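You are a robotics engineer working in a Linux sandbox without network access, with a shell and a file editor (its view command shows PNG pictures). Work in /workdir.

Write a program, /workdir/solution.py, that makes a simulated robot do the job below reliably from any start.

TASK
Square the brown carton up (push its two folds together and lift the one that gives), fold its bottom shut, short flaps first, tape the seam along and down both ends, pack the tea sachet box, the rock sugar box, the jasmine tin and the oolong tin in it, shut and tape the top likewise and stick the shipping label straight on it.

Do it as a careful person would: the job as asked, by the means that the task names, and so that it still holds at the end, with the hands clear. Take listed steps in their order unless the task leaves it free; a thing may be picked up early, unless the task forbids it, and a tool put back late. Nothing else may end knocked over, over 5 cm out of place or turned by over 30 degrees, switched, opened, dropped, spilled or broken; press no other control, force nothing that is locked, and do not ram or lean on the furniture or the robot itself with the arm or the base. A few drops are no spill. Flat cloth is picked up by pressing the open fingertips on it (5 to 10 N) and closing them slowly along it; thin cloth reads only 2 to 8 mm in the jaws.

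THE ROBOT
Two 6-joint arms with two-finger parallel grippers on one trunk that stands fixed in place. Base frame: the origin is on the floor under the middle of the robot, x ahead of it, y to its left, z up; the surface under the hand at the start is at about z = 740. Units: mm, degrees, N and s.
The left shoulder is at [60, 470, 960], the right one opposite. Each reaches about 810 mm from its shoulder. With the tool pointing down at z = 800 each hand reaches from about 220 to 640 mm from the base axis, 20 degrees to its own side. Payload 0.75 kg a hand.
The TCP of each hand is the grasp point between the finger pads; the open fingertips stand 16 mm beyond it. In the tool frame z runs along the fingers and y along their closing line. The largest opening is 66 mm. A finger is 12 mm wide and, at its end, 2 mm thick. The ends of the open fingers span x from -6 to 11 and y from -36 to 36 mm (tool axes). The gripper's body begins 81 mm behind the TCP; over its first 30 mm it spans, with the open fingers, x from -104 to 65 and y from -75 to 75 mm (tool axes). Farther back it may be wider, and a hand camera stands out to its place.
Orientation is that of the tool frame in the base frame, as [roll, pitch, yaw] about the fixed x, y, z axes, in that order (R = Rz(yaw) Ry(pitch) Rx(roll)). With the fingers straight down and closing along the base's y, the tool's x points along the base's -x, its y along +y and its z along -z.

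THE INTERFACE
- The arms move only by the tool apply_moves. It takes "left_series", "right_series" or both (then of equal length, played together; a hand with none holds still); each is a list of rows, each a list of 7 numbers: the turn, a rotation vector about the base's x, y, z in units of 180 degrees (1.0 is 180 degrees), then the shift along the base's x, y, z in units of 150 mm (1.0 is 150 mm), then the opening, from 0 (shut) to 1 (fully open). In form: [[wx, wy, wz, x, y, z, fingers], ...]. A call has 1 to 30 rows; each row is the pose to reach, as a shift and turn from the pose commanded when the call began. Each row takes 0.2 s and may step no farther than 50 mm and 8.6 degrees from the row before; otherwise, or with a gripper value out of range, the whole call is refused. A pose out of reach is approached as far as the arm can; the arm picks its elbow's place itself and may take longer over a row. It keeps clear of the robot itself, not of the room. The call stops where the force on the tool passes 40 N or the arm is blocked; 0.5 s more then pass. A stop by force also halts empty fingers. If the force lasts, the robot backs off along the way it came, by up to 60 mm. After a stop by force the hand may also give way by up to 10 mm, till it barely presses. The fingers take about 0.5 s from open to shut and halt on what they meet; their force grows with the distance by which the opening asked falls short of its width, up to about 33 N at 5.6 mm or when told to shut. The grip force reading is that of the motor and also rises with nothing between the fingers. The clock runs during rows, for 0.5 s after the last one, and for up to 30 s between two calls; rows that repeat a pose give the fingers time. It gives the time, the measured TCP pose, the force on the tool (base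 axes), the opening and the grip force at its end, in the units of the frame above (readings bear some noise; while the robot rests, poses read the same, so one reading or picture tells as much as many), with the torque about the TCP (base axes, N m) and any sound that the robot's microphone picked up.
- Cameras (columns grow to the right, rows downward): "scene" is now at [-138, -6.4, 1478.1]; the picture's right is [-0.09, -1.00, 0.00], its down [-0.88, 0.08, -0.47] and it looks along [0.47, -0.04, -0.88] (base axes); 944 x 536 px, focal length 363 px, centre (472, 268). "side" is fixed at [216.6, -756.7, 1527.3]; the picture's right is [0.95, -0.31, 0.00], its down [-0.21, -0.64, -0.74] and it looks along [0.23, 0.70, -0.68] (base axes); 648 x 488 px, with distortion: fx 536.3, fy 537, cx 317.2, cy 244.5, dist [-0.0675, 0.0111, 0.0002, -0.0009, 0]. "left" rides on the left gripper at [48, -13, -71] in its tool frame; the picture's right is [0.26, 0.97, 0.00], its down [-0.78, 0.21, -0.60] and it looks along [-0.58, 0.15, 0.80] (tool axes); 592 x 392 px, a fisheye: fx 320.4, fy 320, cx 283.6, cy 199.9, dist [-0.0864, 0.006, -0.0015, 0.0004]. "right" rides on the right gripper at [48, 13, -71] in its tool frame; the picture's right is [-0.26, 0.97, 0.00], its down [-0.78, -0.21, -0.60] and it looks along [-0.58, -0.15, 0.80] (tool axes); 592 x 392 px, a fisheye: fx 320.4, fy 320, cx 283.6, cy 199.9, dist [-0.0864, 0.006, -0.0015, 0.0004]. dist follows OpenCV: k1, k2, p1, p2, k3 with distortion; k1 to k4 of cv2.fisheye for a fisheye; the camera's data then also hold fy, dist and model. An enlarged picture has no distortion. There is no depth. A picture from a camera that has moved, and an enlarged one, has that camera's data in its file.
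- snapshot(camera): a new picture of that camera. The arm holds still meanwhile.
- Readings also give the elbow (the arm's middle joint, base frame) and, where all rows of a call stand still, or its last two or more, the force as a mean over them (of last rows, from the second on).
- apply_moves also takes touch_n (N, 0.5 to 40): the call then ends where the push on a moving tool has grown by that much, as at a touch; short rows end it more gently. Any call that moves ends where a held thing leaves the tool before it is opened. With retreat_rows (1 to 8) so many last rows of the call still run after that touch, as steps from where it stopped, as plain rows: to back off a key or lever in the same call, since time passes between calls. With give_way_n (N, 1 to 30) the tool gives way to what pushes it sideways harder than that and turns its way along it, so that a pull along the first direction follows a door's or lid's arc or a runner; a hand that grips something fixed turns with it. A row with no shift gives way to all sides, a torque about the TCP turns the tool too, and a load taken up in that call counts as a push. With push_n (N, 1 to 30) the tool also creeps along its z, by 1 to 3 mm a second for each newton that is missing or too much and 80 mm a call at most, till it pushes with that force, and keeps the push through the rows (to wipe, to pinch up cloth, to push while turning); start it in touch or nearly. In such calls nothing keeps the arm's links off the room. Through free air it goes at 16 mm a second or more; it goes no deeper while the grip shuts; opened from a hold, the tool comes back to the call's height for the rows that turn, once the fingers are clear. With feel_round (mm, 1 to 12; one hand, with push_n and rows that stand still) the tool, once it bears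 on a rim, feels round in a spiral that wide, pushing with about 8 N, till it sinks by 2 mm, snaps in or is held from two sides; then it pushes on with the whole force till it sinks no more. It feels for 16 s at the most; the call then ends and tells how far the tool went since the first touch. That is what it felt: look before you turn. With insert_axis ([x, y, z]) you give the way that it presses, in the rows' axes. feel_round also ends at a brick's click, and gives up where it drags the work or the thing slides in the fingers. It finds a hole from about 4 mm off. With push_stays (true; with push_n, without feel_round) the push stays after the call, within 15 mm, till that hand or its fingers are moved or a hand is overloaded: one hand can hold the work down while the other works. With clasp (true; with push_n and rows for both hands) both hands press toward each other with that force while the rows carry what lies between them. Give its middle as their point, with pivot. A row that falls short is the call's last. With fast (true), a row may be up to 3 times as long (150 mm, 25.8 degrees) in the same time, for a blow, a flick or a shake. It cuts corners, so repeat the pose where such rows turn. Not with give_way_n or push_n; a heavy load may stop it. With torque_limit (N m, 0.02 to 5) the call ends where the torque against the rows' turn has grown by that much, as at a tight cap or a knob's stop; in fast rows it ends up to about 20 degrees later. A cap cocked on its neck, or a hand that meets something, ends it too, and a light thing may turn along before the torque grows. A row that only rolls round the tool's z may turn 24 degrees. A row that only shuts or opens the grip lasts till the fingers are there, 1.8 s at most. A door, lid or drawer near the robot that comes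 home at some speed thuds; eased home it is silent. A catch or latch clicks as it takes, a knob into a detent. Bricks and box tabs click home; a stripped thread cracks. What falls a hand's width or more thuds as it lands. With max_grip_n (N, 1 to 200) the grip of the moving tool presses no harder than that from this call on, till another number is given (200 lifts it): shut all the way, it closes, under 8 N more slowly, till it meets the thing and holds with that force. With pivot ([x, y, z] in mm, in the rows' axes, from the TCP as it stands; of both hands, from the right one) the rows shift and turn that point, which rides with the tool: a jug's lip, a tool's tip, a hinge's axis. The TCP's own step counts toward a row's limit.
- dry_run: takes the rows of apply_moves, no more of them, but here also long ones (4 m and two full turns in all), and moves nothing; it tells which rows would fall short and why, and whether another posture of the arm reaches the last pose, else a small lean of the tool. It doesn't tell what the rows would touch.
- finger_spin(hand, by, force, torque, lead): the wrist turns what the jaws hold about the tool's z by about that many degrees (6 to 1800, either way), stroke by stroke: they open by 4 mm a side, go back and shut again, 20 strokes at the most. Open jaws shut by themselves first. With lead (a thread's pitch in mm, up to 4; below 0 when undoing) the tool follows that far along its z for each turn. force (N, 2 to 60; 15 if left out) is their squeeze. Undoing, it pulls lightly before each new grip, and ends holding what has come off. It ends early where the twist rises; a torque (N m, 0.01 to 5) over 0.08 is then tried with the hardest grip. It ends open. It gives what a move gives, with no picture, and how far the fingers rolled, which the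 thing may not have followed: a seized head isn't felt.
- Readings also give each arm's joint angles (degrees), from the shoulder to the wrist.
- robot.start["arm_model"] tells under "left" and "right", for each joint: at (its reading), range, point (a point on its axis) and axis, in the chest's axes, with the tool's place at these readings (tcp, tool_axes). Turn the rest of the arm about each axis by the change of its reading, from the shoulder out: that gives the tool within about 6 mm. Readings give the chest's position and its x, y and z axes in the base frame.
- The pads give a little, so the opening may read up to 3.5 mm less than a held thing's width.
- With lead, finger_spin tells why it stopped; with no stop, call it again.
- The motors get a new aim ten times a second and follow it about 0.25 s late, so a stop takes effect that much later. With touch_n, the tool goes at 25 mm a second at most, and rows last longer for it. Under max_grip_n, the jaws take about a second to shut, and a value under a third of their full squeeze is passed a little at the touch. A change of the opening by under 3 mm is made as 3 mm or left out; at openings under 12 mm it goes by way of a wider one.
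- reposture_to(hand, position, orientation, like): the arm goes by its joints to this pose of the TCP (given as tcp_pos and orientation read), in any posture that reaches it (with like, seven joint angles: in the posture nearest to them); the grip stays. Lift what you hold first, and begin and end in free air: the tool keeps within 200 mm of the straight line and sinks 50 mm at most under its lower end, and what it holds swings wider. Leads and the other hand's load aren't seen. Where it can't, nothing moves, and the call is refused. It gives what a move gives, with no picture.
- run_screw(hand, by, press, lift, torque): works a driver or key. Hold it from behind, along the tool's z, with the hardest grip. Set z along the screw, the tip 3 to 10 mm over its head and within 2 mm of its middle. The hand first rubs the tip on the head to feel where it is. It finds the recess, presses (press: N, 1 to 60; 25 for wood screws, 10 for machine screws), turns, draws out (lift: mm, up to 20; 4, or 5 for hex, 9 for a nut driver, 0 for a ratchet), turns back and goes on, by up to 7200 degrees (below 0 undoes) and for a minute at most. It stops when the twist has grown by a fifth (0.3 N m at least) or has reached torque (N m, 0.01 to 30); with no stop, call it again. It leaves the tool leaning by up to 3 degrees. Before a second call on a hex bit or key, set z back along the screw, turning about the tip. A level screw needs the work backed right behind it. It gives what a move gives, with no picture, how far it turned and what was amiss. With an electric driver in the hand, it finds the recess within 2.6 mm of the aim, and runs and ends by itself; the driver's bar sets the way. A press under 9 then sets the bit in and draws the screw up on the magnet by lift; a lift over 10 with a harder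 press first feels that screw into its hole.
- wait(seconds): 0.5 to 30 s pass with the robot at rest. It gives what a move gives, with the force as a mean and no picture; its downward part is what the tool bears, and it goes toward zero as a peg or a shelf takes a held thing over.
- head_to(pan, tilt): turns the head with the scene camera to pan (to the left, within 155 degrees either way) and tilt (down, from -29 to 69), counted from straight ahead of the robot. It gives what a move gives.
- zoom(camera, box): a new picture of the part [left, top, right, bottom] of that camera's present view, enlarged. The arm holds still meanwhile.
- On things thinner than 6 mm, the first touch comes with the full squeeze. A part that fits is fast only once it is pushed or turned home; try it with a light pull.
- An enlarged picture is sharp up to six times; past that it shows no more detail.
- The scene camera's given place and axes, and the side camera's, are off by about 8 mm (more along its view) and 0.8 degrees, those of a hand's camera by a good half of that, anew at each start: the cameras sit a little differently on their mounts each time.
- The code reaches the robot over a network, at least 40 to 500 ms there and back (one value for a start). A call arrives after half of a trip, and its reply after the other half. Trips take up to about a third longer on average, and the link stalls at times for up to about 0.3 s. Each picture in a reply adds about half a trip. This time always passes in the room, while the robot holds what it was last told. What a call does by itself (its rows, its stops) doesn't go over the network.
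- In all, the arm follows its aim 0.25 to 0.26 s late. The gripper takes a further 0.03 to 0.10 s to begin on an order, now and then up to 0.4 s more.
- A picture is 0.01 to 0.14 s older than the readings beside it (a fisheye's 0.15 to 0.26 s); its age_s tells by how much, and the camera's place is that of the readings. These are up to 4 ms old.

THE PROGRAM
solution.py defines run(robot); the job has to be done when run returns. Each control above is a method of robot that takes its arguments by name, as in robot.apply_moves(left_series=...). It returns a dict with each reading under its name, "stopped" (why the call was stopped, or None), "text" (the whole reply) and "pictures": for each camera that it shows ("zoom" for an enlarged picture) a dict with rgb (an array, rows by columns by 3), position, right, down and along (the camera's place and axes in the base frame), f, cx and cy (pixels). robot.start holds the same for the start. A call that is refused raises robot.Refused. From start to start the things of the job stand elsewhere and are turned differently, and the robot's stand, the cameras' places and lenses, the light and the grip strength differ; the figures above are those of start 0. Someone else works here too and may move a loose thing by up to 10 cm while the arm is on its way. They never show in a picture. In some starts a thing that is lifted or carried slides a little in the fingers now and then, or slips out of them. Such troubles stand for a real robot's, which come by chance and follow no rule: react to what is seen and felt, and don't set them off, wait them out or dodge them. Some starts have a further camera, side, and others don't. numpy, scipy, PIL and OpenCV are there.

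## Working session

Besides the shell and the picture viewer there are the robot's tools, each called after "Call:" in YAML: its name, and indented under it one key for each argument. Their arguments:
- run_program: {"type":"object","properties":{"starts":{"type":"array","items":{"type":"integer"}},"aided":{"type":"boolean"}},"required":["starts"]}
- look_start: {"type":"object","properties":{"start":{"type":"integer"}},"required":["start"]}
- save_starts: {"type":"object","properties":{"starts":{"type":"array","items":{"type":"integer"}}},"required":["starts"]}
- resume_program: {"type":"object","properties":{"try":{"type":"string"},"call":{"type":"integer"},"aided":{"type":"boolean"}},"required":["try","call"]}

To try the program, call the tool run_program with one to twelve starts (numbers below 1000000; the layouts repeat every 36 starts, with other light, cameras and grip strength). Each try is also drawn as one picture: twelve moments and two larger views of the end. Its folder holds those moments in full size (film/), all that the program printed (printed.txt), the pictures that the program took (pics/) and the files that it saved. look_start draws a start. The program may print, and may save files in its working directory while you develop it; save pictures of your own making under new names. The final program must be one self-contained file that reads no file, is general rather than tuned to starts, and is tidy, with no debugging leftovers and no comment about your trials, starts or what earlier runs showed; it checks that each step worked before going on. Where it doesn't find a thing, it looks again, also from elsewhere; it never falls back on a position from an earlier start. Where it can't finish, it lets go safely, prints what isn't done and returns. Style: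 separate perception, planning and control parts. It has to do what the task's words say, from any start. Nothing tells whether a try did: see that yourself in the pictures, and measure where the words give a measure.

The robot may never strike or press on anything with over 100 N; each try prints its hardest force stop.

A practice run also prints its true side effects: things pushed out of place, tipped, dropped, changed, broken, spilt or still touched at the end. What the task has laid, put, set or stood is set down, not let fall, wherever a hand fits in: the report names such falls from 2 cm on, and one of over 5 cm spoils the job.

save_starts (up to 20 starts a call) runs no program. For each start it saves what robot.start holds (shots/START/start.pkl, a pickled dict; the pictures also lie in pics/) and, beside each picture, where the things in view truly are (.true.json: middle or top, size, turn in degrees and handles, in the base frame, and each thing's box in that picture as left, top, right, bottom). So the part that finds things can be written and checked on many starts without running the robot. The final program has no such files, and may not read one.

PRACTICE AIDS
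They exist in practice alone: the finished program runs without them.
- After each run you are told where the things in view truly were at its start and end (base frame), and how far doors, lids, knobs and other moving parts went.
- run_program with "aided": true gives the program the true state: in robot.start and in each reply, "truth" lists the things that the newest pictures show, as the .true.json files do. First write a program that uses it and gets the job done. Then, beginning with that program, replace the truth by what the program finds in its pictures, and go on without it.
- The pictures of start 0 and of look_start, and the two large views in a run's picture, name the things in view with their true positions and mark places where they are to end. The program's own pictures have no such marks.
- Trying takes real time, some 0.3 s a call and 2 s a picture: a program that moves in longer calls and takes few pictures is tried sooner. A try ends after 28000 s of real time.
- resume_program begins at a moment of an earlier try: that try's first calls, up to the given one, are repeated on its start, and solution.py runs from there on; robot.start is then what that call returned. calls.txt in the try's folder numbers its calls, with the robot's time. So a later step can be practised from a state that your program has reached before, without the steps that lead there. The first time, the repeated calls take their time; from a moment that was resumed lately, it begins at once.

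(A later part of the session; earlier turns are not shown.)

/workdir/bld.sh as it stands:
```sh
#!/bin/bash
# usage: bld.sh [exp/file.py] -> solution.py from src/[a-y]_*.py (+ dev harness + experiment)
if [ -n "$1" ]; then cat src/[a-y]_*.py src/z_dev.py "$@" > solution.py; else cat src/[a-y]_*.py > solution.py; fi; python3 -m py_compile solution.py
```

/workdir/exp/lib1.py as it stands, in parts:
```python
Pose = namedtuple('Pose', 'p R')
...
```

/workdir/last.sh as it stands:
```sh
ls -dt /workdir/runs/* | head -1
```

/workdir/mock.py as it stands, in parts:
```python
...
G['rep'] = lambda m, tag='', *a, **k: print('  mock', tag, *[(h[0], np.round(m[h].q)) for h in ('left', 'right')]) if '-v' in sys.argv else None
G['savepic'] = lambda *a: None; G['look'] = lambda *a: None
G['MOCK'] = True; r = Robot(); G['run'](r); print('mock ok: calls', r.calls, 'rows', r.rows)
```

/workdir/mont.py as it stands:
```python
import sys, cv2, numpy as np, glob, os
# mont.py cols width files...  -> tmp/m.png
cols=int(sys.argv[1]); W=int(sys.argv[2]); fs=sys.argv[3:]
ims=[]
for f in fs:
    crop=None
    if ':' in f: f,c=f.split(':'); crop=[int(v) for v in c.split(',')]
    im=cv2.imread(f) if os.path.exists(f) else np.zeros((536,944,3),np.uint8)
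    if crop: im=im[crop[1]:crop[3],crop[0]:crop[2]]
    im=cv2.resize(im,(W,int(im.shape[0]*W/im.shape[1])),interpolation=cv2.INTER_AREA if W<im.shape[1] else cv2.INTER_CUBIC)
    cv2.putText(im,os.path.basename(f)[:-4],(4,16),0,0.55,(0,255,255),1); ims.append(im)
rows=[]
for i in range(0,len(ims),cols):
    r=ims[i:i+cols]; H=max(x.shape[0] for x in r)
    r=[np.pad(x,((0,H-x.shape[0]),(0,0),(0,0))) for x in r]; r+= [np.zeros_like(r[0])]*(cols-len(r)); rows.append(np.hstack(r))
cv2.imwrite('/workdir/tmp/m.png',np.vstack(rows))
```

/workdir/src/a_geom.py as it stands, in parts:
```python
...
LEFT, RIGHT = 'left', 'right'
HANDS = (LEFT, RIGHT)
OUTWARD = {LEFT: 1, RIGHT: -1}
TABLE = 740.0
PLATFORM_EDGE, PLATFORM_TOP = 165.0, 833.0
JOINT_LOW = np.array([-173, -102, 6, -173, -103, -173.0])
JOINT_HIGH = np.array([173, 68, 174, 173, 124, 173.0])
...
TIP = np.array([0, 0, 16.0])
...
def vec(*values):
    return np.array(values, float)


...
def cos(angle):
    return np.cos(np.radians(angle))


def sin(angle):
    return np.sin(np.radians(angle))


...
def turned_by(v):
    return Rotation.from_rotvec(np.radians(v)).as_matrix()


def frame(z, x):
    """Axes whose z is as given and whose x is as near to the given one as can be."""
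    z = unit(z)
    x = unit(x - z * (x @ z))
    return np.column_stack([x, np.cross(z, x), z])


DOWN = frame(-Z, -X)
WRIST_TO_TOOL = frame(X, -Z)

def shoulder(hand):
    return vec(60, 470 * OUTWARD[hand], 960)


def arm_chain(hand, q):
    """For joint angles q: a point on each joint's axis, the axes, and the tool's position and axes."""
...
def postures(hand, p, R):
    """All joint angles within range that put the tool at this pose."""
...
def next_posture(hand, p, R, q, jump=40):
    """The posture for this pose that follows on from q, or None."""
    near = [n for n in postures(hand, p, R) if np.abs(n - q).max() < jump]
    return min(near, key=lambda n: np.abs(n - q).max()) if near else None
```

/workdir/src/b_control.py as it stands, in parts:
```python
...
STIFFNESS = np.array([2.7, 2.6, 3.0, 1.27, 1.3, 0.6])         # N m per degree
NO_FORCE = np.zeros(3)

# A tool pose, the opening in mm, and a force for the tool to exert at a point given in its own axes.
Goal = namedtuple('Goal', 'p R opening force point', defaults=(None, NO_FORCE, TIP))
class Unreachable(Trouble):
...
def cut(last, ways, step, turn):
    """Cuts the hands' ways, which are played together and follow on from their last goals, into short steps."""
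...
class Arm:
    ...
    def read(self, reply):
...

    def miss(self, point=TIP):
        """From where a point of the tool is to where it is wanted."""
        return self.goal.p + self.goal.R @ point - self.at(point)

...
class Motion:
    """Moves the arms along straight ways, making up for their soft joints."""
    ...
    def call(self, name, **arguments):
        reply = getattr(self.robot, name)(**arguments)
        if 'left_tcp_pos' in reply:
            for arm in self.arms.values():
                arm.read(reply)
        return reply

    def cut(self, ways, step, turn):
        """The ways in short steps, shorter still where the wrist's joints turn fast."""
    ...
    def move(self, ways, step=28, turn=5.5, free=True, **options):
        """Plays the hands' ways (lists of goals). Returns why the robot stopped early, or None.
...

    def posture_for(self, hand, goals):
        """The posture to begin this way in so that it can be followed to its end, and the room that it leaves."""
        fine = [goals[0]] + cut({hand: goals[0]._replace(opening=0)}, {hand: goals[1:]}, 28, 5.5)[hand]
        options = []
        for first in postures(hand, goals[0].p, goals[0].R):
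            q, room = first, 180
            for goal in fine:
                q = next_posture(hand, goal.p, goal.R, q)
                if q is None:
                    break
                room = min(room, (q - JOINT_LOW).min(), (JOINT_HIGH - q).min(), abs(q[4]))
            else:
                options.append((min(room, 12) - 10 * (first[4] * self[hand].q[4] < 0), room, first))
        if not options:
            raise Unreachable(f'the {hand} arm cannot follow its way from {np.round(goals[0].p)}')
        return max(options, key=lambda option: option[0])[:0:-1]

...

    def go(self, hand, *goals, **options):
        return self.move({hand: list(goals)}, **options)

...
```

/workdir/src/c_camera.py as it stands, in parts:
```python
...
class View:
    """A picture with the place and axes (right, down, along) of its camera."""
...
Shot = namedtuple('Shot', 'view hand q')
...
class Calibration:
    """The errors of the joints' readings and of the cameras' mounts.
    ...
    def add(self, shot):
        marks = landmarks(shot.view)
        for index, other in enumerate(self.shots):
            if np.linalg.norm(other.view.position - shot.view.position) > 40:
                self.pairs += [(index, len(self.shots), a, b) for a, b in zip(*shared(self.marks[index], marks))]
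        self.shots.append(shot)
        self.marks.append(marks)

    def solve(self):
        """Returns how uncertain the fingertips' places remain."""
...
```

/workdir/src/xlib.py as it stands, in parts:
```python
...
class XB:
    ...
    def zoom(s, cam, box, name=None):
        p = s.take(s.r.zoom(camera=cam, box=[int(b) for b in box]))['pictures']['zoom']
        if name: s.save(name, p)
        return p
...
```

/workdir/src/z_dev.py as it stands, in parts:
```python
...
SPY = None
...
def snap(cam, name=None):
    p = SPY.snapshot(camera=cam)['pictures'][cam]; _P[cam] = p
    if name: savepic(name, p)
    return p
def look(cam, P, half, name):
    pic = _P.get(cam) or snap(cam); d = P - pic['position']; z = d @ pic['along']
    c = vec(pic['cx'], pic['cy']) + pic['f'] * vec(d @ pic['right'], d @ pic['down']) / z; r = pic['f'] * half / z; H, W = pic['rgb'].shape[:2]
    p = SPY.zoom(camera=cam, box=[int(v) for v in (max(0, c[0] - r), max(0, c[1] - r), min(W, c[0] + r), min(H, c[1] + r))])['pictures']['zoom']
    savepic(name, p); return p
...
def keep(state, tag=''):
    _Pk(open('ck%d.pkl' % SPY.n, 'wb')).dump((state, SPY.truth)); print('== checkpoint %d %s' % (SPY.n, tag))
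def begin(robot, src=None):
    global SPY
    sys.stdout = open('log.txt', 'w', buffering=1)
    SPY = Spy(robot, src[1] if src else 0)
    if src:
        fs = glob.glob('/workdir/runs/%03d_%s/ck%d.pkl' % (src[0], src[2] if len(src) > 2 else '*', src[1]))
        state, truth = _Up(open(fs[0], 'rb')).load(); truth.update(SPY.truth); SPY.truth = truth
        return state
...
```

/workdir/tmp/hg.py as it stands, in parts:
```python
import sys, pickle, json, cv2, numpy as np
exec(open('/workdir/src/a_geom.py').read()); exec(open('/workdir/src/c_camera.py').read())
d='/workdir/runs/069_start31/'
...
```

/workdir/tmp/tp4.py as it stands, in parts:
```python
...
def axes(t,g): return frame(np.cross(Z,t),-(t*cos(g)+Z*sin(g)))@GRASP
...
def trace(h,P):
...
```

Call:
resume_program:
  try: "076_start31"
  call: 536
  aided: true

```text
start 31: the program ran to its end; ended at 1108 s after 38 calls; force stops 0; side effects: none; picture: runs/077_start31/film.png
truly, at the start (base frame, mm): brown carton middle [386.0, -51.0, 742.0], turned -97.0 degrees; tea sachet box middle [402.0, 186.0, 761.0], turned 145.0 degrees; brown carton inside top [342.0, -46.0, 818.0], turned -97.0 degrees; rock sugar box middle [474.0, 331.0, 758.0], turned 97.0 degrees; jasmine tin middle [388.0, 337.0, 761.0], turned 116.0 degrees; oolong tin middle [539.0, 159.0, 761.0], turned 124.0 degrees; shipping label middle [653.0, -323.0, 815.0], turned -103.0 degrees; brown carton back bottom flap middle [280.0, -189.0, 751.0], turned to 0.0 degrees (shut 90.0, open 0.0); brown carton back wall middle [368.0, -200.0, 751.0], turned to 178.0 degrees (shut 90.0, open 0.0); brown carton front bottom flap middle [298.0, -40.0, 742.0], turned to 0.0 degrees (shut 90.0, open 0.0);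 brown carton left bottom flap middle [306.0, -6.0, 748.0], turned to 0.0 degrees (shut 90.0, open 0.0); brown carton left wall middle [390.0, -16.0, 748.0], turned to 2.0 degrees (shut 90.0, open 0.0); brown carton back top flap middle [456.0, -211.0, 751.0], turned to 0.0 degrees (shut 90.0, open 0.0); brown carton front top flap middle [474.0, -62.0, 742.0], turned to 0.0 degrees (shut 90.0, open 0.0); brown carton left top flap middle [475.0, -26.0, 748.0], turned to 0.0 degrees (shut 90.0, open 0.0); red tape gun middle [429.0, -392.0, 769.0], turned -9.0 degrees
truly, at the end (base frame, mm): brown carton middle [442.0, 16.0, 792.0], turned -43.0 degrees; tea sachet box middle [347.0, -32.0, 768.0], turned -14.0 degrees; rock sugar box middle [573.0, 390.0, 758.0], turned 178.0 degrees; jasmine tin middle [453.0, 513.0, 761.0], turned 179.0 degrees; oolong tin middle [539.0, 159.0, 761.0], turned 124.0 degrees; shipping label middle [364.0, -65.0, 846.0], turned 48.0 degrees; brown carton right top flap middle [444.0, -92.0, 839.0], turned to 90.0 degrees (shut 90.0, open 0.0); brown carton back top flap middle [366.0, -71.0, 843.0], turned to 90.3 degrees (shut 90.0, open 0.0); brown carton right wall middle [472.0, -118.0, 792.0], turned to 88.2 degrees (shut 90.0, open 0.0); brown carton front top flap middle [416.0, -12.0, 843.0], turned to 90.0 degrees (shut 90.0, open 0.0); brown carton back wall middle [340.0, -99.0, 792.0], turned to 91.8 degrees (shut 90.0, open 0.0); brown carton right bottom flap middle [444.0, -92.0, 745.0], turned to 89.7 degrees (shut 90.0, open 0.0); brown carton left top flap middle [338.0, 10.0, 839.0], turned to 90.0 degrees (shut 90.0, open 0.0); brown carton left wall middle [309.0, 35.0, 792.0], turned to 88.2 degrees (shut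 90.0, open 0.0); red tape gun middle [405.0, -395.0, 769.0], turned -19.0 degrees; label feeder middle [678.0, -329.0, 777.0], turned -103.0 degrees
truly, parts that move: brown carton back bottom flap turns from 90 (shut) to 0 (open) degrees: 0 at the start, 0 to 0 on the way, 0 at the end; brown carton back wall turns from 90 (shut) to 0 (open) degrees: 178 at the start, 91.8 to 178 on the way, 91.8 at the end; brown carton front bottom flap turns from 90 (shut) to 0 (open) degrees: 0 at the start, 0 to 0 on the way, 0 at the end; brown carton left bottom flap turns from 90 (shut) to 0 (open) degrees: 0 at the start, 0 to 0 on the way, 0 at the end; brown carton left wall turns from 90 (shut) to 0 (open) degrees: 2 at the start, 2 to 88.2 on the way, 88.2 at the end; brown carton back top flap turns from 90 (shut) to 0 (open) degrees: 0 at the start, 0 to 90.3 on the way, 90.3 at the end; brown carton front top flap turns from 90 (shut) to 0 (open) degrees: 0 at the start, 0 to 90.3 on the way, 90 at the end; brown carton left top flap turns from 90 (shut) to 0 (open) degrees: 0 at the start, 0 to 90 on the way, 90 at the end
```

```bash
cd /workdir && d=$(./last.sh) && cat $d/log.txt && python3 mont.py 4 420 $d/lf.png $d/a0.png $d/a1.png $d/r0.png $d/r1.png $d/a2.png $d/a3.png
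```

```text
[546] over tip (-21,-35,75) w0.0 F (5,3,-1) L (89,163,68) (-0,-1,-0) label (11,-33,50) y-2 t38 [864.0, 928.0] 
[548] down tip (-20,-37,55) w0.0 F (1,0,1) L (89,163,68) (1,-1,0) label (12,-35,30) y-1 t36 [845.0, 907.0] 
[550] down tip (-28,-36,41) w0.0 F (-4,-2,1) L (89,163,68) (1,0,0) label (9,-35,23) y-1 t27 [845.0, 893.0] 
[552] down tip (-33,-37,27) w0.0 F (-4,-3,1) L (89,163,68) (-1,-0,0) label (5,-36,16) y-1 t18 [845.0, 880.0] 
[554] down tip (-38,-37,13) w0.0 F (-5,-2,1) L (89,163,68) (0,-1,-0) label (2,-36,9) y-1 t4 [845.0, 865.0] 
[556] down tip (-39,-36,8) w0.2 F (-7,-3,7) L (89,163,68) (0,-0,-1) label (1,-35,6) y-1 t1 [845.0, 860.0] 
== checkpoint 557 
[561] pressed tip (-40,-35,8) w0.2 F (-4,-3,6) L (40,-37,3) (-3,2,20) label (1,-34,6) y-1 t0 [845.0, 860.0] 
[563] wiped tip (-45,-34,8) w0.2 F (-2,-5,6) L (-5,-39,3) (-8,11,16) label (-5,-34,6) y-1 t0 [845.0, 860.0] 
[565] open tip (-45,-34,11) w10.1 F (5,3,-2) L (-6,-39,3) (-6,8,15) label (-5,-33,6) y-1 t0 [845.0, 859.0] 
[567] back tip (-75,-37,11) w10.1 F (-4,-2,0) L (-6,-39,3) (-6,6,14) label (-7,-33,1) y-1 t0 [844.0, 849.0] 
[569] away tip (-130,-37,58) w10.1 F (-2,-0,-0) L (-6,-39,3) (-6,6,16) label (-7,-33,1) y-1 t0 [844.0, 849.0] 
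[571] wiped tip (-131,-37,59) w10.1 F (-1,0,-1) L (-52,-35,16) (1,-2,-1) label (-49,-31,0) y0 t0 [845.0, 847.0] 
[573] end tip (-131,-37,59) w10.1 F (-1,-0,-1) L (58,84,138) (2,-5,0) label (-49,-31,0) y0 t0 [845.0, 847.0] 
== checkpoint 574 
```

View /workdir/tmp/m.png

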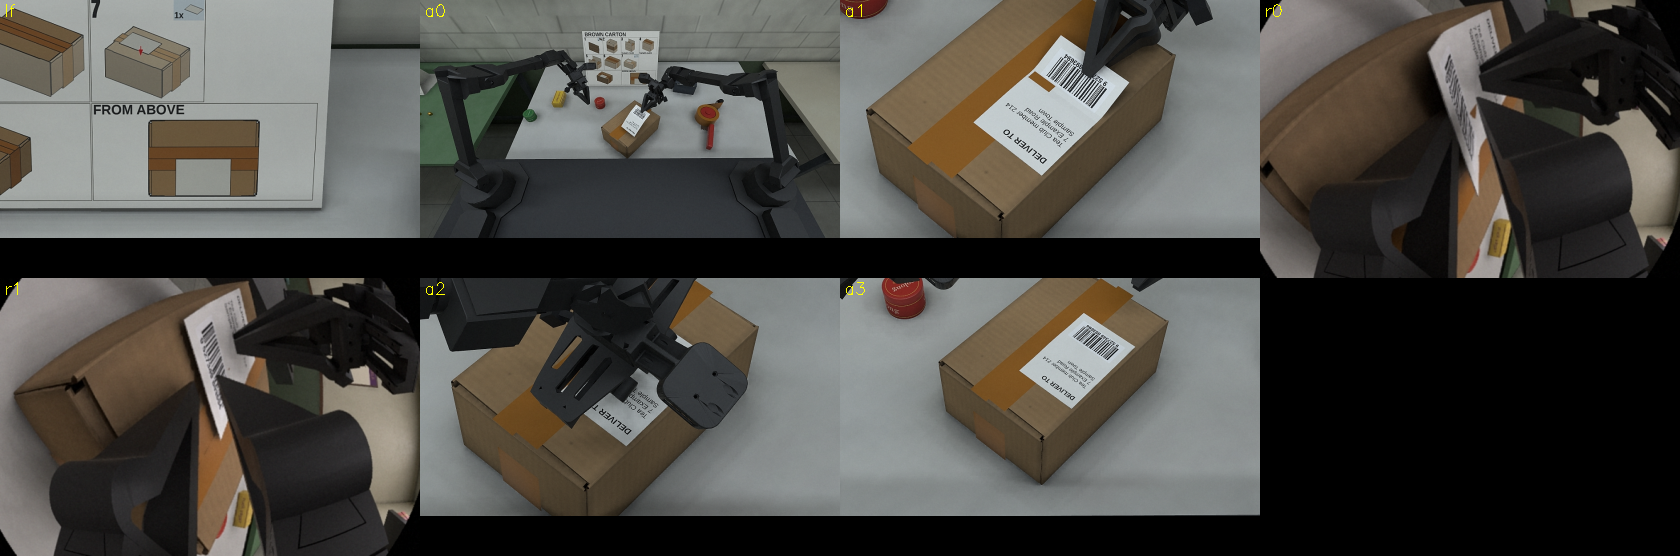

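```bash
cd /workdir
python3 - <<'EOF'
import cv2, numpy as np
ims=[]
for s in range(36):
    im=cv2.imread(f'/workdir/shots/{s}/pics/000_scene.png')[20:340,150:800]
    im=cv2.resize(im,(325,160),interpolation=cv2.INTER_AREA); cv2.putText(im,str(s),(2,12),0,0.45,(0,255,255),1); ims.append(im)
cv2.imwrite('/workdir/tmp/m.png',np.vstack([np.hstack(ims[i:i+6]) for i in range(0,36,6)]))
EOF
cat tmp/lay.py | head -30; cat tmp/tc.py | head -20; cat exp/g1.py
```

```text
import sys; sys.path.insert(0,'/workdir'); from dev import *
import glob, pickle
def things(s):
    T={}
    for f in glob.glob(f'/workdir/shots/{s}/pics/*.true.json'):
        for t in json.load(open(f))['things']: T.setdefault(t['name'],t)
    return T
if __name__=='__main__':
    S=0.2; W,H=280,150; ims=[]
    def px(x,y): return (int(W/2-y*S),int(H-(x-100)*S))
    for s in range(36):
        T=things(s); im=np.full((H,W,3),255,np.uint8)
        cv2.rectangle(im,px(100,600),px(165,-600),(90,90,90),-1); cv2.line(im,px(100,0),px(850,0),(200,200,200)); cv2.line(im,px(400,700),px(400,-700),(200,200,200))
        def box(c,sz,yaw,col,fill=-1):
            R=rot(Z,yaw); P=[A(*c)+R@A(a*sz[0]/2,b*sz[1]/2,0) for a,b in((1,1),(1,-1),(-1,-1),(-1,1))]
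            cv2.fillPoly(im,[np.array([px(*p[:2]) for p in P])],col)
        for n,t in T.items():
            if n=='brown carton': box(A(*t['centre'])+rot(Z,t['yaw'])@A(75,0,0),(370,250),t['yaw'],(90,150,200))
            elif 'carton' in n and 'size' not in t or 'inside' in n: continue
            elif 'size' in t and 'centre' in t:
                col={'tea':(150,40,130),'roc':(0,200,230),'jas':(0,150,0),'ool':(0,0,200),'shi':(230,230,180),'lab':(60,40,40),'red':(120,120,255)}.get(n[:3],(170,170,170))
                box(t['centre'],t['size'],t['yaw'],col)
        cv2.putText(im,str(s),(2,14),0,0.5,(0,0,0),1); cv2.rectangle(im,(0,0),(W-1,H-1),(0,0,0)); ims.append(im)
    cv2.imwrite('/workdir/tmp/m.png',np.vstack([np.hstack(ims[i:i+6]) for i in range(0,36,6)]))
import pickle, json, time, sys
for f in ('a_geom','c_camera'): exec(open('/workdir/src/%s.py'%f).read())
np.set_printoptions(precision=2, suppress=True, linewidth=200)
def load(b):
    p=json.load(open(b+'.json')); p['rgb']=cv2.imread(b+'.png')[...,::-1]; return View(p)
def tiperr(e,f,data):
    return np.array([np.linalg.norm(arm_chain(h,q+e[Calibration.JOINTS[h]])[2]-arm_chain(h,q+f[Calibration.JOINTS[h]])[2]) for h,k,q,*_ in data])
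if __name__=='__main__':
  for s in (31,0,5):
    D='/workdir/runs/055_start%d'%s; data,truth=pickle.load(open(D+'/data.pkl','rb')); out=[]
    for ks in (range(0,14),range(14,20),range(20,26),range(0,4)):
        t0=time.time(); c=Calibration(); c.add(Shot(load(D+'/zoom'),None,None)); c.add(Shot(load(D+'/scene'),None,None))
        for h,k,q,*_ in data:
            if k in ks: c.add(Shot(load(D+'/%s%02d'%(h,k)),h,q))
        t1=time.time(); d=c.solve(); out.append(c.errors); e=tiperr(out[0],c.errors,data)
        print(s,ks,len(c.pairs),'doubt %.1f t %.1f %.1f'%(d,t1-t0,time.time()-t1),'tip diff %.1f max %.1f'%(e.mean(),e.max()),'\n    ',c.errors[:12],c.errors[24:])
    pickle.dump(out[0],open(D+'/cal.pkl','wb'))
CAM = {LEFT: (vec(48, -13, -71), vec(-.58, .15, .8), vec(.26, .97, 0)), RIGHT: (vec(48, 13, -71), vec(-.58, -.15, .8), vec(-.26, .97, 0))}
def run(robot):
    begin(robot); m = Motion(SPY); rng = np.random.default_rng(5)
    SPY.head_to(pan=0, tilt=52); m.move({h: [Goal(vec(300, 380 * OUTWARD[h], 1050), DOWN, 66)] for h in HANDS}); p = snap('scene', 'scene'); look('scene', vec(620, 0, 830), 300, 'zoom'); data = []
    for k in range(26):
        gs = {}
        for h in HANDS:
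            for _ in range(999):
                p = vec(rng.uniform(260, 450), rng.uniform(130, 400) * OUTWARD[h], rng.uniform(900, 1120))
                a = unit(unit(vec(600, 0, 800) - p) + rng.normal(0, .16, 3)); r = rot(a, rng.uniform(-75, 75)) @ np.cross(Z, a)
                R = frame(a, r) @ frame(CAM[h][1], CAM[h][2]).T; g = Goal(p, R, 66)
                pts = p + (R @ np.array([[x, y, z] for x in (-104, 65) for y in (-75, 75) for z in (-81, -200)]).T).T
                if pts[:, 2].min() > 890 and (pts[:, 1] * OUTWARD[h]).min() > 30 and m.reaches({h: [g]}) and abs(m[h].plan(m.cut({h: [g]}, 28, 5.5)[h])[-1][1][4]) > 15: gs[h] = [g]; break
        m.move(gs); SPY.wait(seconds=0.5)
        for h in HANDS:
            snap(h, '%s%02d' % (h, k)); data.append((h, k, m[h].q, m[h].p, m[h].R, m[h].play))
    pickle.dump((data, SPY.truth), open('data.pkl', 'wb'))
```

View /workdir/tmp/m.png

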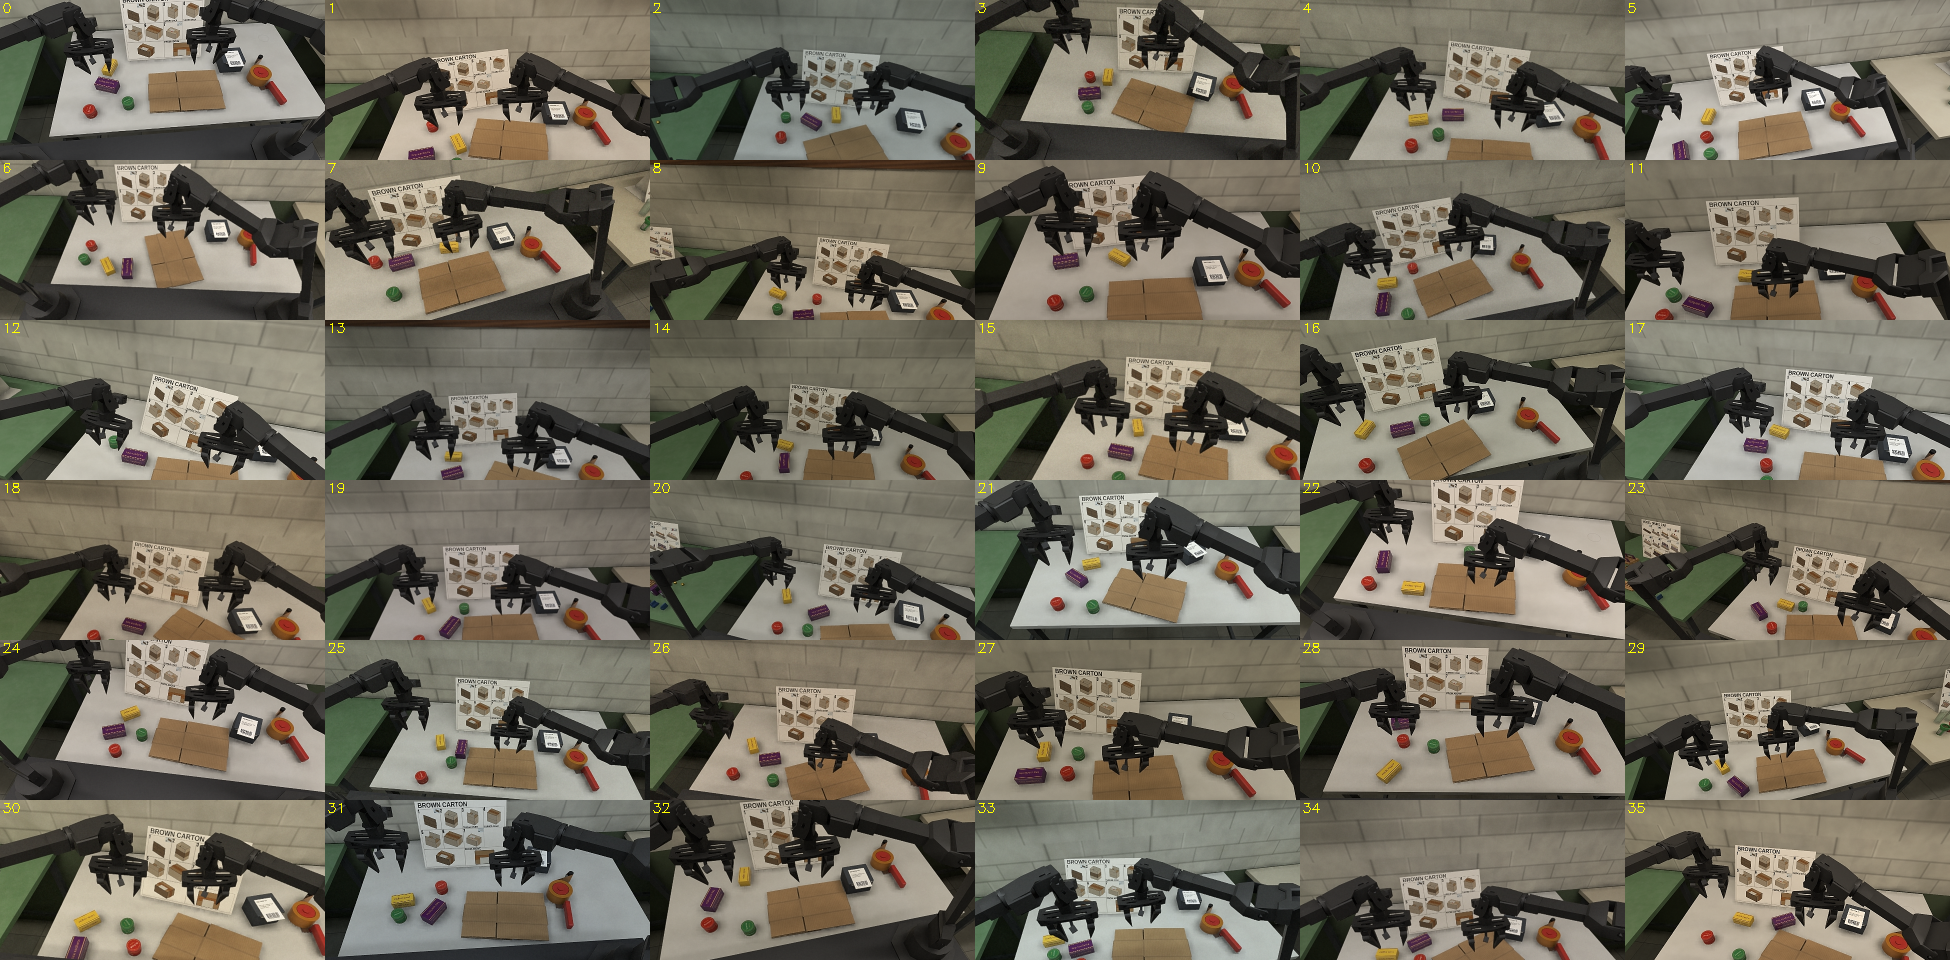

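```bash
cd /workdir && cat > tmp/cp.py <<'EOF'
for f in ('a_geom','c_camera'): exec(open('/workdir/src/%s.py'%f).read())
np.set_printoptions(precision=1, suppress=True, linewidth=200)
rng=np.random.default_rng(1)
CAMP=vec(48,-13,-71); CAMR=frame(vec(-.58,.15,.8),vec(.26,.97,0))
# landmarks: leaflet, goods, wall
L=[vec(640+0.4*h,y,760+h) for h in (30,90,150,210) for y in np.linspace(-170,170,5)]+[vec(x,y,775) for x,y in ((400,200),(480,300),(550,150),(600,-320),(420,-420))]
L=np.array(L)
body=np.array([[x,y,z] for x in (-118,65) for y in (-76,76) for z in (-70,-200)]+[[0,0,16]])
C=[]
while len(C)<500:
    q=np.round(vec(rng.uniform(10,75),rng.uniform(-50,40),rng.uniform(50,140),rng.uniform(-100,100),rng.uniform(22,105),rng.uniform(-130,130))/5)*5
    pts,ax,p,R=arm_chain(LEFT,q); B=p+body@R.T
    if B[:,2].min()<885 or B[:,0].max()>490 or B[:,1].min()<40 or p[0]<220 or p[2]>1180 or np.linalg.norm(pts[3]-shoulder(LEFT))<300: continue
    loc=(L-(p+R@CAMP))@(R@CAMR); th=np.arctan2(np.hypot(loc[:,0],loc[:,1]),loc[:,2]); px=loc[:,:2]/np.hypot(loc[:,0],loc[:,1])[:,None]*th[:,None]*310
    vis=(abs(px[:,0])<270)&(px[:,1]>-185)&(px[:,1]<60)
    if vis[:20].sum()<14: continue
    def obs(e):
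        _,_,p,R=arm_chain(LEFT,q+e[:6]); loc=(L-(p+R@(CAMP+e[6:9])))@(R@turned_by(e[9:12])@CAMR); return (320*loc[:,:2]/np.linalg.norm(loc,axis=1)[:,None])
    o=obs(np.zeros(12)); J=np.stack([(obs(s)-o)/.01 for s in np.eye(12)*.01],-1)
    Rc=R@CAMR; n=12+3*len(L); I=np.zeros((n,n))
    for k in np.flatnonzero(vis):
        row=np.zeros((2,n)); row[:,:12]=J[k]; row[:,12+3*k:15+3*k]=320/np.linalg.norm(loc[k])*Rc.T[:2]; I+=row.T@row/0.8**2
    C.append((q,I))
n=12+3*len(L); P=np.diag(np.r_[vec(1,.5,.7,2.5,2.5,2.5,3,3,3,.3,.3,.3)**-2,np.full(3*len(L),20.**-2)])
tests=[vec(55,40,85,0,60,50),vec(60,35,95,-60,50,-30),vec(30,20,110,20,70,90),vec(70,30,90,70,-50,10)]
Js=[np.column_stack([(arm_chain(LEFT,q+s)[2]-arm_chain(LEFT,q)[2])/.01 for s in np.eye(6)*.01]) for q in tests]
def cost(I):
    S=np.linalg.inv(I)[:6,:6]; return np.sqrt(np.mean([np.trace(J@S@J.T) for J in Js])+4*S[5,5])
ch=[]
for k in range(8):
    base=P+sum(C[i][1] for i in ch); ch.append(min([i for i in range(len(C)) if i not in ch],key=lambda i:cost(base+C[i][1]))); print(cost(P+sum(C[i][1] for i in ch)))
for r in range(2):
  for j in range(8):
    base=P+sum(C[i][1] for i in ch if i!=ch[j]); ch[j]=min([i for i in range(len(C)) if i not in ch[:j]+ch[j+1:]],key=lambda i:cost(base+C[i][1]))
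print(cost(P+sum(C[i][1] for i in ch)))
Q=sorted([C[i][0] for i in ch],key=lambda q:q[3]+0.3*q[5])
for q in Q: print(q, arm_chain(LEFT,q)[2])
print(postures(LEFT,vec(300,380,1050),DOWN), postures(LEFT,vec(280,520,1080),DOWN))
EOF
OMP_NUM_THREADS=1 python3 tmp/cp.py; python3 -c "
import cv2,glob
for f in ['a1','a3','lf']: print(cv2.imread('/workdir/runs/077_start31/%s.png'%f).shape)
print(cv2.imread('/workdir/runs/055_start31/zoom.png').shape)"; cat runs/077_start31/a1.json; ls runs/077_start31/pics | head -20
```

```text
9.137300252294635
4.67402590894798
3.374402925987583
2.5102444556954144
1.943010677655516
1.594611413105411
1.3744358934172645
1.2111290425557786
1.0874844109713433
[  60.    5.   80.  -55.   75. -110.] [ 419.8  162.8 1174.1]
[  30.   -5.  115.  -30.   30. -100.] [ 473.4  289.  1021.1]
[ 55.  25. 105. -90.  45. 125.] [473.4 125.7 922.9]
[ 70.  10. 125. -80.  50. 120.] [336.8 150.1 923.3]
[ 65. -20. 130. -15.  30.  -5.] [ 237.8  149.9 1010. ]
[ 10. -25. 130.   0.  35. -15.] [ 400.5  410.  1026.6]
[ 45.  -0. 105.  30.  25. 125.] [ 387.7   82.6 1064.9]
[ 20. -15. 120.  85.  35. 125.] [ 420.8  217.2 1135.7]
[array([ 20.6, -19.5, 112. ,  -0. ,  87.5,  20.6])] [array([-12.8, -25.2, 110.9,  -0. ,  94.3, -12.8])]
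(536, 944, 3)
(536, 944, 3)
(536, 944, 3)
(536, 944, 3)
{"position": [-125.6, -0.1, 1491.1], "right": [-0.0009, -1.0, 0.0], "down": [-0.7887, 0.0007, -0.6148], "along": [0.6148, -0.0005, -0.7887], "f": 2106.6, "cx": 396.5, "cy": 156.1, "age_s": 0.042}617_zoom.json
617_zoom.png
618_scene.json
618_scene.png
619_zoom.json
619_zoom.png
627_scene.json
627_scene.png
629_scene.json
629_scene.png
631_scene.json
631_scene.png
633_scene.json
633_scene.png
635_scene.json
635_scene.png
637_scene.json
637_scene.png
638_zoom.json
638_zoom.png
```

```bash
cd /workdir && cp -r src src_old && python3 - <<'EOF'
import re
p='/workdir/src/a_geom.py'; s=open(p).read()
s=s.replace('''DOWN = frame(-Z, -X)
''','''class Pose(namedtuple('Pose', 'p R')):
    """A position and a set of axes."""

    def at(self, *point):
        return self.p + self.R @ vec(*point)

    def place(self, part):
        """Where a part is that is given in this pose's own axes."""
        return part._replace(p=self.at(*part.p), R=self.R @ part.R)

    def inverse(self):
        return Pose(-self.p @ self.R, self.R.T)


CUBE = vec(*[(x, y, z) for x in (-1, 1) for y in (-1, 1) for z in (-1, 1)])
DRUM = vec(*[(cos(angle), sin(angle), z) for angle in range(0, 360, 15) for z in (-1, 1)])


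class Block(namedtuple('Block', 'p R half paint round', defaults=(None, False))):
    """A box, or a cylinder about its own z, with its half sizes and the name of its colour."""

    def corners(self):
        return self.p + ((DRUM if self.round else CUBE) * self.half) @ self.R.T

    def distance(self, points):
        beyond = np.abs((points - self.p) @ self.R)
        if self.round:
            beyond[..., :2] = np.linalg.norm(beyond[..., :2], axis=-1, keepdims=True) * vec(1, 0)
        beyond -= self.half
        return np.linalg.norm(np.maximum(beyond, 0), axis=-1) + np.minimum(beyond.max(axis=-1), 0)

    def hides(self, points, eye):
        """Which of the points lie behind this block, seen from the eye."""
        origin, rays = (eye - self.p) @ self.R, (points - eye) @ self.R + 1e-9
        half = self.half * (vec(0.9, 0.9, 1) if self.round else 1) - 0.5
        a, b = (-half - origin) / rays, (half - origin) / rays
        enter, leave = np.minimum(a, b).max(axis=1), np.maximum(a, b).min(axis=1)
        return (enter < leave) & (enter > 0) & (enter < 1)


def block(low, high, paint=None, round=False):
    low, high = vec(*low), vec(*high)
    return Block((low + high) / 2, np.eye(3), np.abs(high - low) / 2, paint, round)


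DOWN = frame(-Z, -X)
''')
open(p,'w').write(s)
p='/workdir/src/b_control.py'; s=open(p).read()
a=s.index('    def posture_for('); b=s.index('    def go(self')
s=s[:a]+'''    def follow(self, hand, path, pace=1.0):
        """Moves a hand through these postures, joint by joint. Returns why it stopped early, or None."""
        arm, goals = self[hand], []
        for start, end in zip(path, path[1:]):
            count = int(np.abs(end - start) @ JOINT_ROWS / pace) + 1
            steps = list(np.linspace(start, end, count + 1)[1:])
            if start[4] * end[4] < 0:
                goals += [arm.goal_at(q) for q in steps if q[4] * np.sign(start[4]) > STRAIGHT_WRIST]
                stopped = self.move({hand: goals}, 48, 8, free=False) if goals else None
                if stopped:
                    return stopped
                goals, steps = [], [q for q in steps[:-1] if q[4] * np.sign(end[4]) > STRAIGHT_WRIST] + [end]
                self.reposture(hand, steps[0])
            goals += [arm.goal_at(q) for q in steps]
        return self.move({hand: goals}, 48, 8)

    def reposture(self, hand, q):
        """Brings an arm into a posture by its joints, as is needed to pass the straight wrist."""
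        arm = self[hand]
        arm.trim, arm.play = (np.zeros(3), np.eye(3)), np.zeros(6)
        p, R = arm.aim(arm.goal_at(q), q, arm.play)
        self.call('reposture_to', hand=hand, position=p.tolist(), like=np.insert(q - arm.offsets, 2, 0).tolist(),
                  orientation=Rotation.from_matrix(R).as_euler('xyz', degrees=True).tolist())
        arm.goal, arm.plan_q, arm.sent = arm.goal_at(q), q, (p, R)

'''+s[b:]
s=s.replace('''    def miss(self, point=TIP):''','''    def goal_at(self, q):
        return Goal(*arm_chain(self.hand, q)[2:], self.goal.opening)

    def miss(self, point=TIP):''')
s=s.replace('''NO_FORCE = np.zeros(3)
''','''JOINT_ROWS = np.array([0.3, 0.3, 0.25, 0.12, 0.17, 0.15])      # rows that a free move takes for each degree
STRAIGHT_WRIST = 14                                            # with less bend, a pose hardly fixes the posture
NO_FORCE = np.zeros(3)
''')
open(p,'w').write(s)
EOF
cat > src/f_room.py <<'EOF'


# ======================================================================================
# Planning: free ways through the room
# ======================================================================================

# Balls (x, y, z, radius) that cover a finger, reckoned from its pad, and the rest of the left hand.
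FINGER_BALLS = vec((0, 2, 11, 6), (0, 4, 1, 8), (-1, 6, -12, 11), (-2, 10, -30, 16), (-3, 15, -54, 21))
HAND_BALLS = vec(*[(-5, y, -91, 25) for y in (-58, -29, 0, 29, 58)], (-90, 0, -117, 34), (-50, 0, -115, 26),
                 (49, -13, -80, 20), (32, 0, -110, 20), (-6, 0, -135, 36), (-3, 0, -168, 36))
NO_BALLS = np.zeros((0, 4))
FURNITURE = [block((100, -900, 600), (1100, 900, TABLE)), block((-400, -700, 600), (PLATFORM_EDGE, 700, PLATFORM_TOP)),
             *[block(shoulder(hand) - vec(85, 85, 130), shoulder(hand) + vec(85, 85, 50), round=True) for hand in HANDS]]
JOINT_LEVERS = np.radians([500, 550, 450, 150, 220, 130])
PARKED = vec(0, -25, 112, 0, 90, 0)
MARGIN = 25


def arm_balls(hand, q, opening, load=NO_BALLS):
    """Balls that cover the forearm, the hand and what it holds."""
    points, _, p, R = arm_chain(hand, q)
    finger = FINGER_BALLS + vec(0, opening / 2, 0, 0)
    own = np.vstack([finger, finger * vec(1, -1, 1, 1), HAND_BALLS * vec(1, OUTWARD[hand], 1, 1), load])
    own[:, :3] = p + own[:, :3] @ R.T
    return np.vstack([own, np.column_stack([np.linspace(points[2], points[3], 7), np.full(7, 40)])])


def cover(blocks):
    """Balls that cover these blocks."""
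    balls = []
    for part in blocks:
        cell = np.clip(part.half.min(), 14, 24)
        counts = np.ceil(part.half / cell).astype(int)
        radius = 0.8 * np.linalg.norm(part.half / counts)
        balls += [(*(part.p + part.R @ (((2 * vec(*index) + 1) / counts - 1) * part.half)), radius)
                  for index in np.ndindex(*counts)]
    return vec(*balls)


class Space:
    """Where one arm can be: clear of these blocks and of the other arm's balls."""

    def __init__(self, hand, blocks, other=NO_BALLS, load=NO_BALLS):
        self.hand, self.blocks, self.other, self.load = hand, blocks, other, load

    def clearance(self, q, opening):
        balls = arm_balls(self.hand, q, opening, self.load)
        gaps = [(part.distance(balls[:, :3]) - balls[:, 3]).min() for part in self.blocks]
        apart = np.linalg.norm(balls[:, None, :3] - self.other[:, :3], axis=2) - balls[:, 3:] - self.other[:, 3]
        return min(*gaps, apart.min(initial=np.inf))

    def route(self, start, end, opening):
        """Postures that lead from start to end; near these two, the way may be as narrow as it is there."""
        ends = [(q, self.clearance(q, opening) - 2) for q in (start, end)]

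        def free(q):
            needed = min(MARGIN, *[gap + 0.1 * np.abs(q - at) @ JOINT_LEVERS for at, gap in ends])
            return self.clearance(q, opening) >= needed

        def advance(a, b):
            """How far the straight way from a to b is free."""
            for q in np.linspace(a, b, int(np.abs(b - a) @ JOINT_LEVERS / 22) + 2)[1:]:
                if not free(q):
                    break
                a = q
            return a

        def joined(a, b):
            return np.allclose(advance(a, b), b)

        chance = np.random.default_rng(0)
        trees, aim = ([[start]], [[end]]), start
        for turn in range(400):
            reached = []
            for tree in trees:
                branch = min(tree, key=lambda path: np.abs(path[-1] - aim) @ JOINT_LEVERS)
                tip = advance(branch[-1], aim)
                reached.append(branch + [tip])
                if abs(tip[4]) > STRAIGHT_WRIST:
                    tree.append(reached[-1])
            if all(np.allclose(path[-1], aim) for path in reached):
                return shortened(reached[0][:-1] + reached[1][::-1], joined)
            aim = chance.dirichlet((1, 1, 0.6)) @ vec(start, end, PARKED)
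            aim = np.clip(aim + chance.normal(size=6) * vec(8, 10, 10, 14, 14, 20) * (1 + turn / 60),
                          JOINT_LOW + 8, np.minimum(JOINT_HIGH - 8, vec(180, 180, 145, 180, 180, 180)))
            aim[4] = np.copysign(max(abs(aim[4]), STRAIGHT_WRIST + 4), aim[4])
        raise Unreachable(f'no free way for the {self.hand} arm')


def shortened(path, joined):
    short, index = [path[0]], 0
    while index < len(path) - 1:
        index = next(k for k in range(len(path) - 1, index, -1) if k == index + 1 or joined(path[index], path[k]))
        short.append(path[index])
    return short


def tracks(hand, goals):
    """The runs of postures in which the arm can follow these goals, each with the room that its joints keep."""
    first = goals[0]._replace(opening=goals[0].opening or 0)
    fine = [first] + cut({hand: first}, {hand: goals[1:]}, 20, 5)[hand]
    for q in postures(hand, first.p, first.R):
        run = []
        for goal in fine:
            q = next_posture(hand, goal.p, goal.R, q)
            if q is None:
                break
            run.append(q)
        else:
            run = np.array(run)
            room = min((run - JOINT_LOW).min(), (JOINT_HIGH - run).min(), np.abs(run[:, 4]).min() / 2,
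                       (run[:, 2].min() - 24) / 2, 150 - run[:, 2].max())
            yield list(zip(run, fine)), room
EOF
cat > exp/k1.py <<'EOF'
SURVEY = vec((10, -25, 130, 0, 35, -15), (65, -20, 130, -15, 30, -5), (30, -5, 115, -30, 30, -100), (60, 5, 80, -55, 75, -110),
             (70, 10, 125, -80, 50, 120), (55, 22, 105, -90, 45, 125), (45, 0, 105, 30, 25, 125), (20, -15, 120, 85, 35, 125))
def run(robot):
    import time
    begin(robot); m = Motion(SPY); SPY.head_to(pan=0, tilt=52); cal = Calibration(); shots = []
    blocks = FURNITURE + [block((150, -700, 700), (800, 700, 830)), block((520, -400, 700), (900, 400, 1010))]
    def go(h, q):
        o = LEFT if h == RIGHT else RIGHT; t0 = time.time()
        path = Space(h, blocks, arm_balls(o, m[o].q, 66)).route(m[h].plan_q, q, 66); print(h, len(path), '%.2f' % (time.time() - t0)); m.follow(h, path)
    for h in HANDS: go(h, PARKED)
    shots.append(Shot(View(snap('scene', 'scene')), None, None))
    for n, P, half in (('zoom', vec(680, 0, 850), 200), ('zl', vec(450, 300, 760), 230), ('zc', vec(370, -40, 760), 220), ('zr', vec(480, -430, 760), 230)):
        shots.append(Shot(View(look('scene', P, half, n)), None, None))
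    for h in HANDS:
        for k, q in enumerate(SURVEY):
            go(h, q); SPY.wait(seconds=0.5); shots.append(Shot(View(snap(h, '%s%02d' % (h, k))), h, m[h].q))
        go(h, PARKED)
    for s in shots: cal.add(s)
    print('doubt', cal.solve(), len(cal.pairs), cal.errors)
    pickle.dump((cal.errors, [(s.hand, s.q) for s in shots], SPY.truth), open('data.pkl', 'wb'))
EOF
./bld.sh exp/k1.py && OMP_NUM_THREADS=1 python3 mock.py 31 2>&1 | tail -24 | tr '\n' ';' | cut -c1-1500; python3 - <<'EOF'
exec(open('/workdir/src/a_geom.py').read())
for q2 in (10,11.3,15,20,24,30,35,40,50): print(q2, np.linalg.norm(arm_chain(LEFT,vec(0,20,q2,0,50,0))[0][3]-shoulder(LEFT)).round(), end='; ')
EOF
```

```text
left 2 0.10;right 2 0.14;Traceback (most recent call last):;  File "/workdir/mock.py", line 40, in <module>;    G['MOCK'] = True; r = Robot(); G['run'](r); print('mock ok: calls', r.calls, 'rows', r.rows);                                   ~~~~~~~~^^^;  File "solution.py", line 800, in run;    shots.append(Shot(View(look('scene', P, half, n)), None, None));                      ~~~~^^^^^^^^^^^^^^^^^^^^^^^^^^^;  File "solution.py", line 465, in __init__;    self.rgb = np.ascontiguousarray(picture['rgb']);                                    ~~~~~~~^^^^^^^;TypeError: 'NoneType' object is not subscriptable;
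10 606.0; 11.3 606.0; 15 606.0; 20 604.0; 24 602.0; 30 598.0; 35 593.0; 40 587.0; 50 572.0; 
```

```bash
cd /workdir && sed -i "s/G\['look'\] = lambda \*a: None/G['look'] = lambda *a: st['pictures']['scene']/" mock.py && OMP_NUM_THREADS=1 python3 mock.py 31 2>&1 | tail -24 | tr '\n' ';' | cut -c1-900
```

```text
left 2 0.15;right 2 0.15;left 2 0.03;left 2 0.04;left 2 0.05;left 2 0.10;left 2 0.13;left 2 0.05;left 2 0.09;left 2 0.07;left 2 0.07;right 2 0.06;right 2 0.07;right 2 0.09;right 2 0.15;right 2 0.25;right 2 0.09;right 2 0.08;right 2 0.09;right 2 0.11;doubt inf 0 [0. 0. 0. 0. 0. 0. 0. 0. 0. 0. 0. 0. 0. 0. 0. 0. 0. 0. 0. 0. 0. 0. 0. 0. 0. 0. 0. 0. 0. 0.];mock ok: calls 72 rows 654;
```

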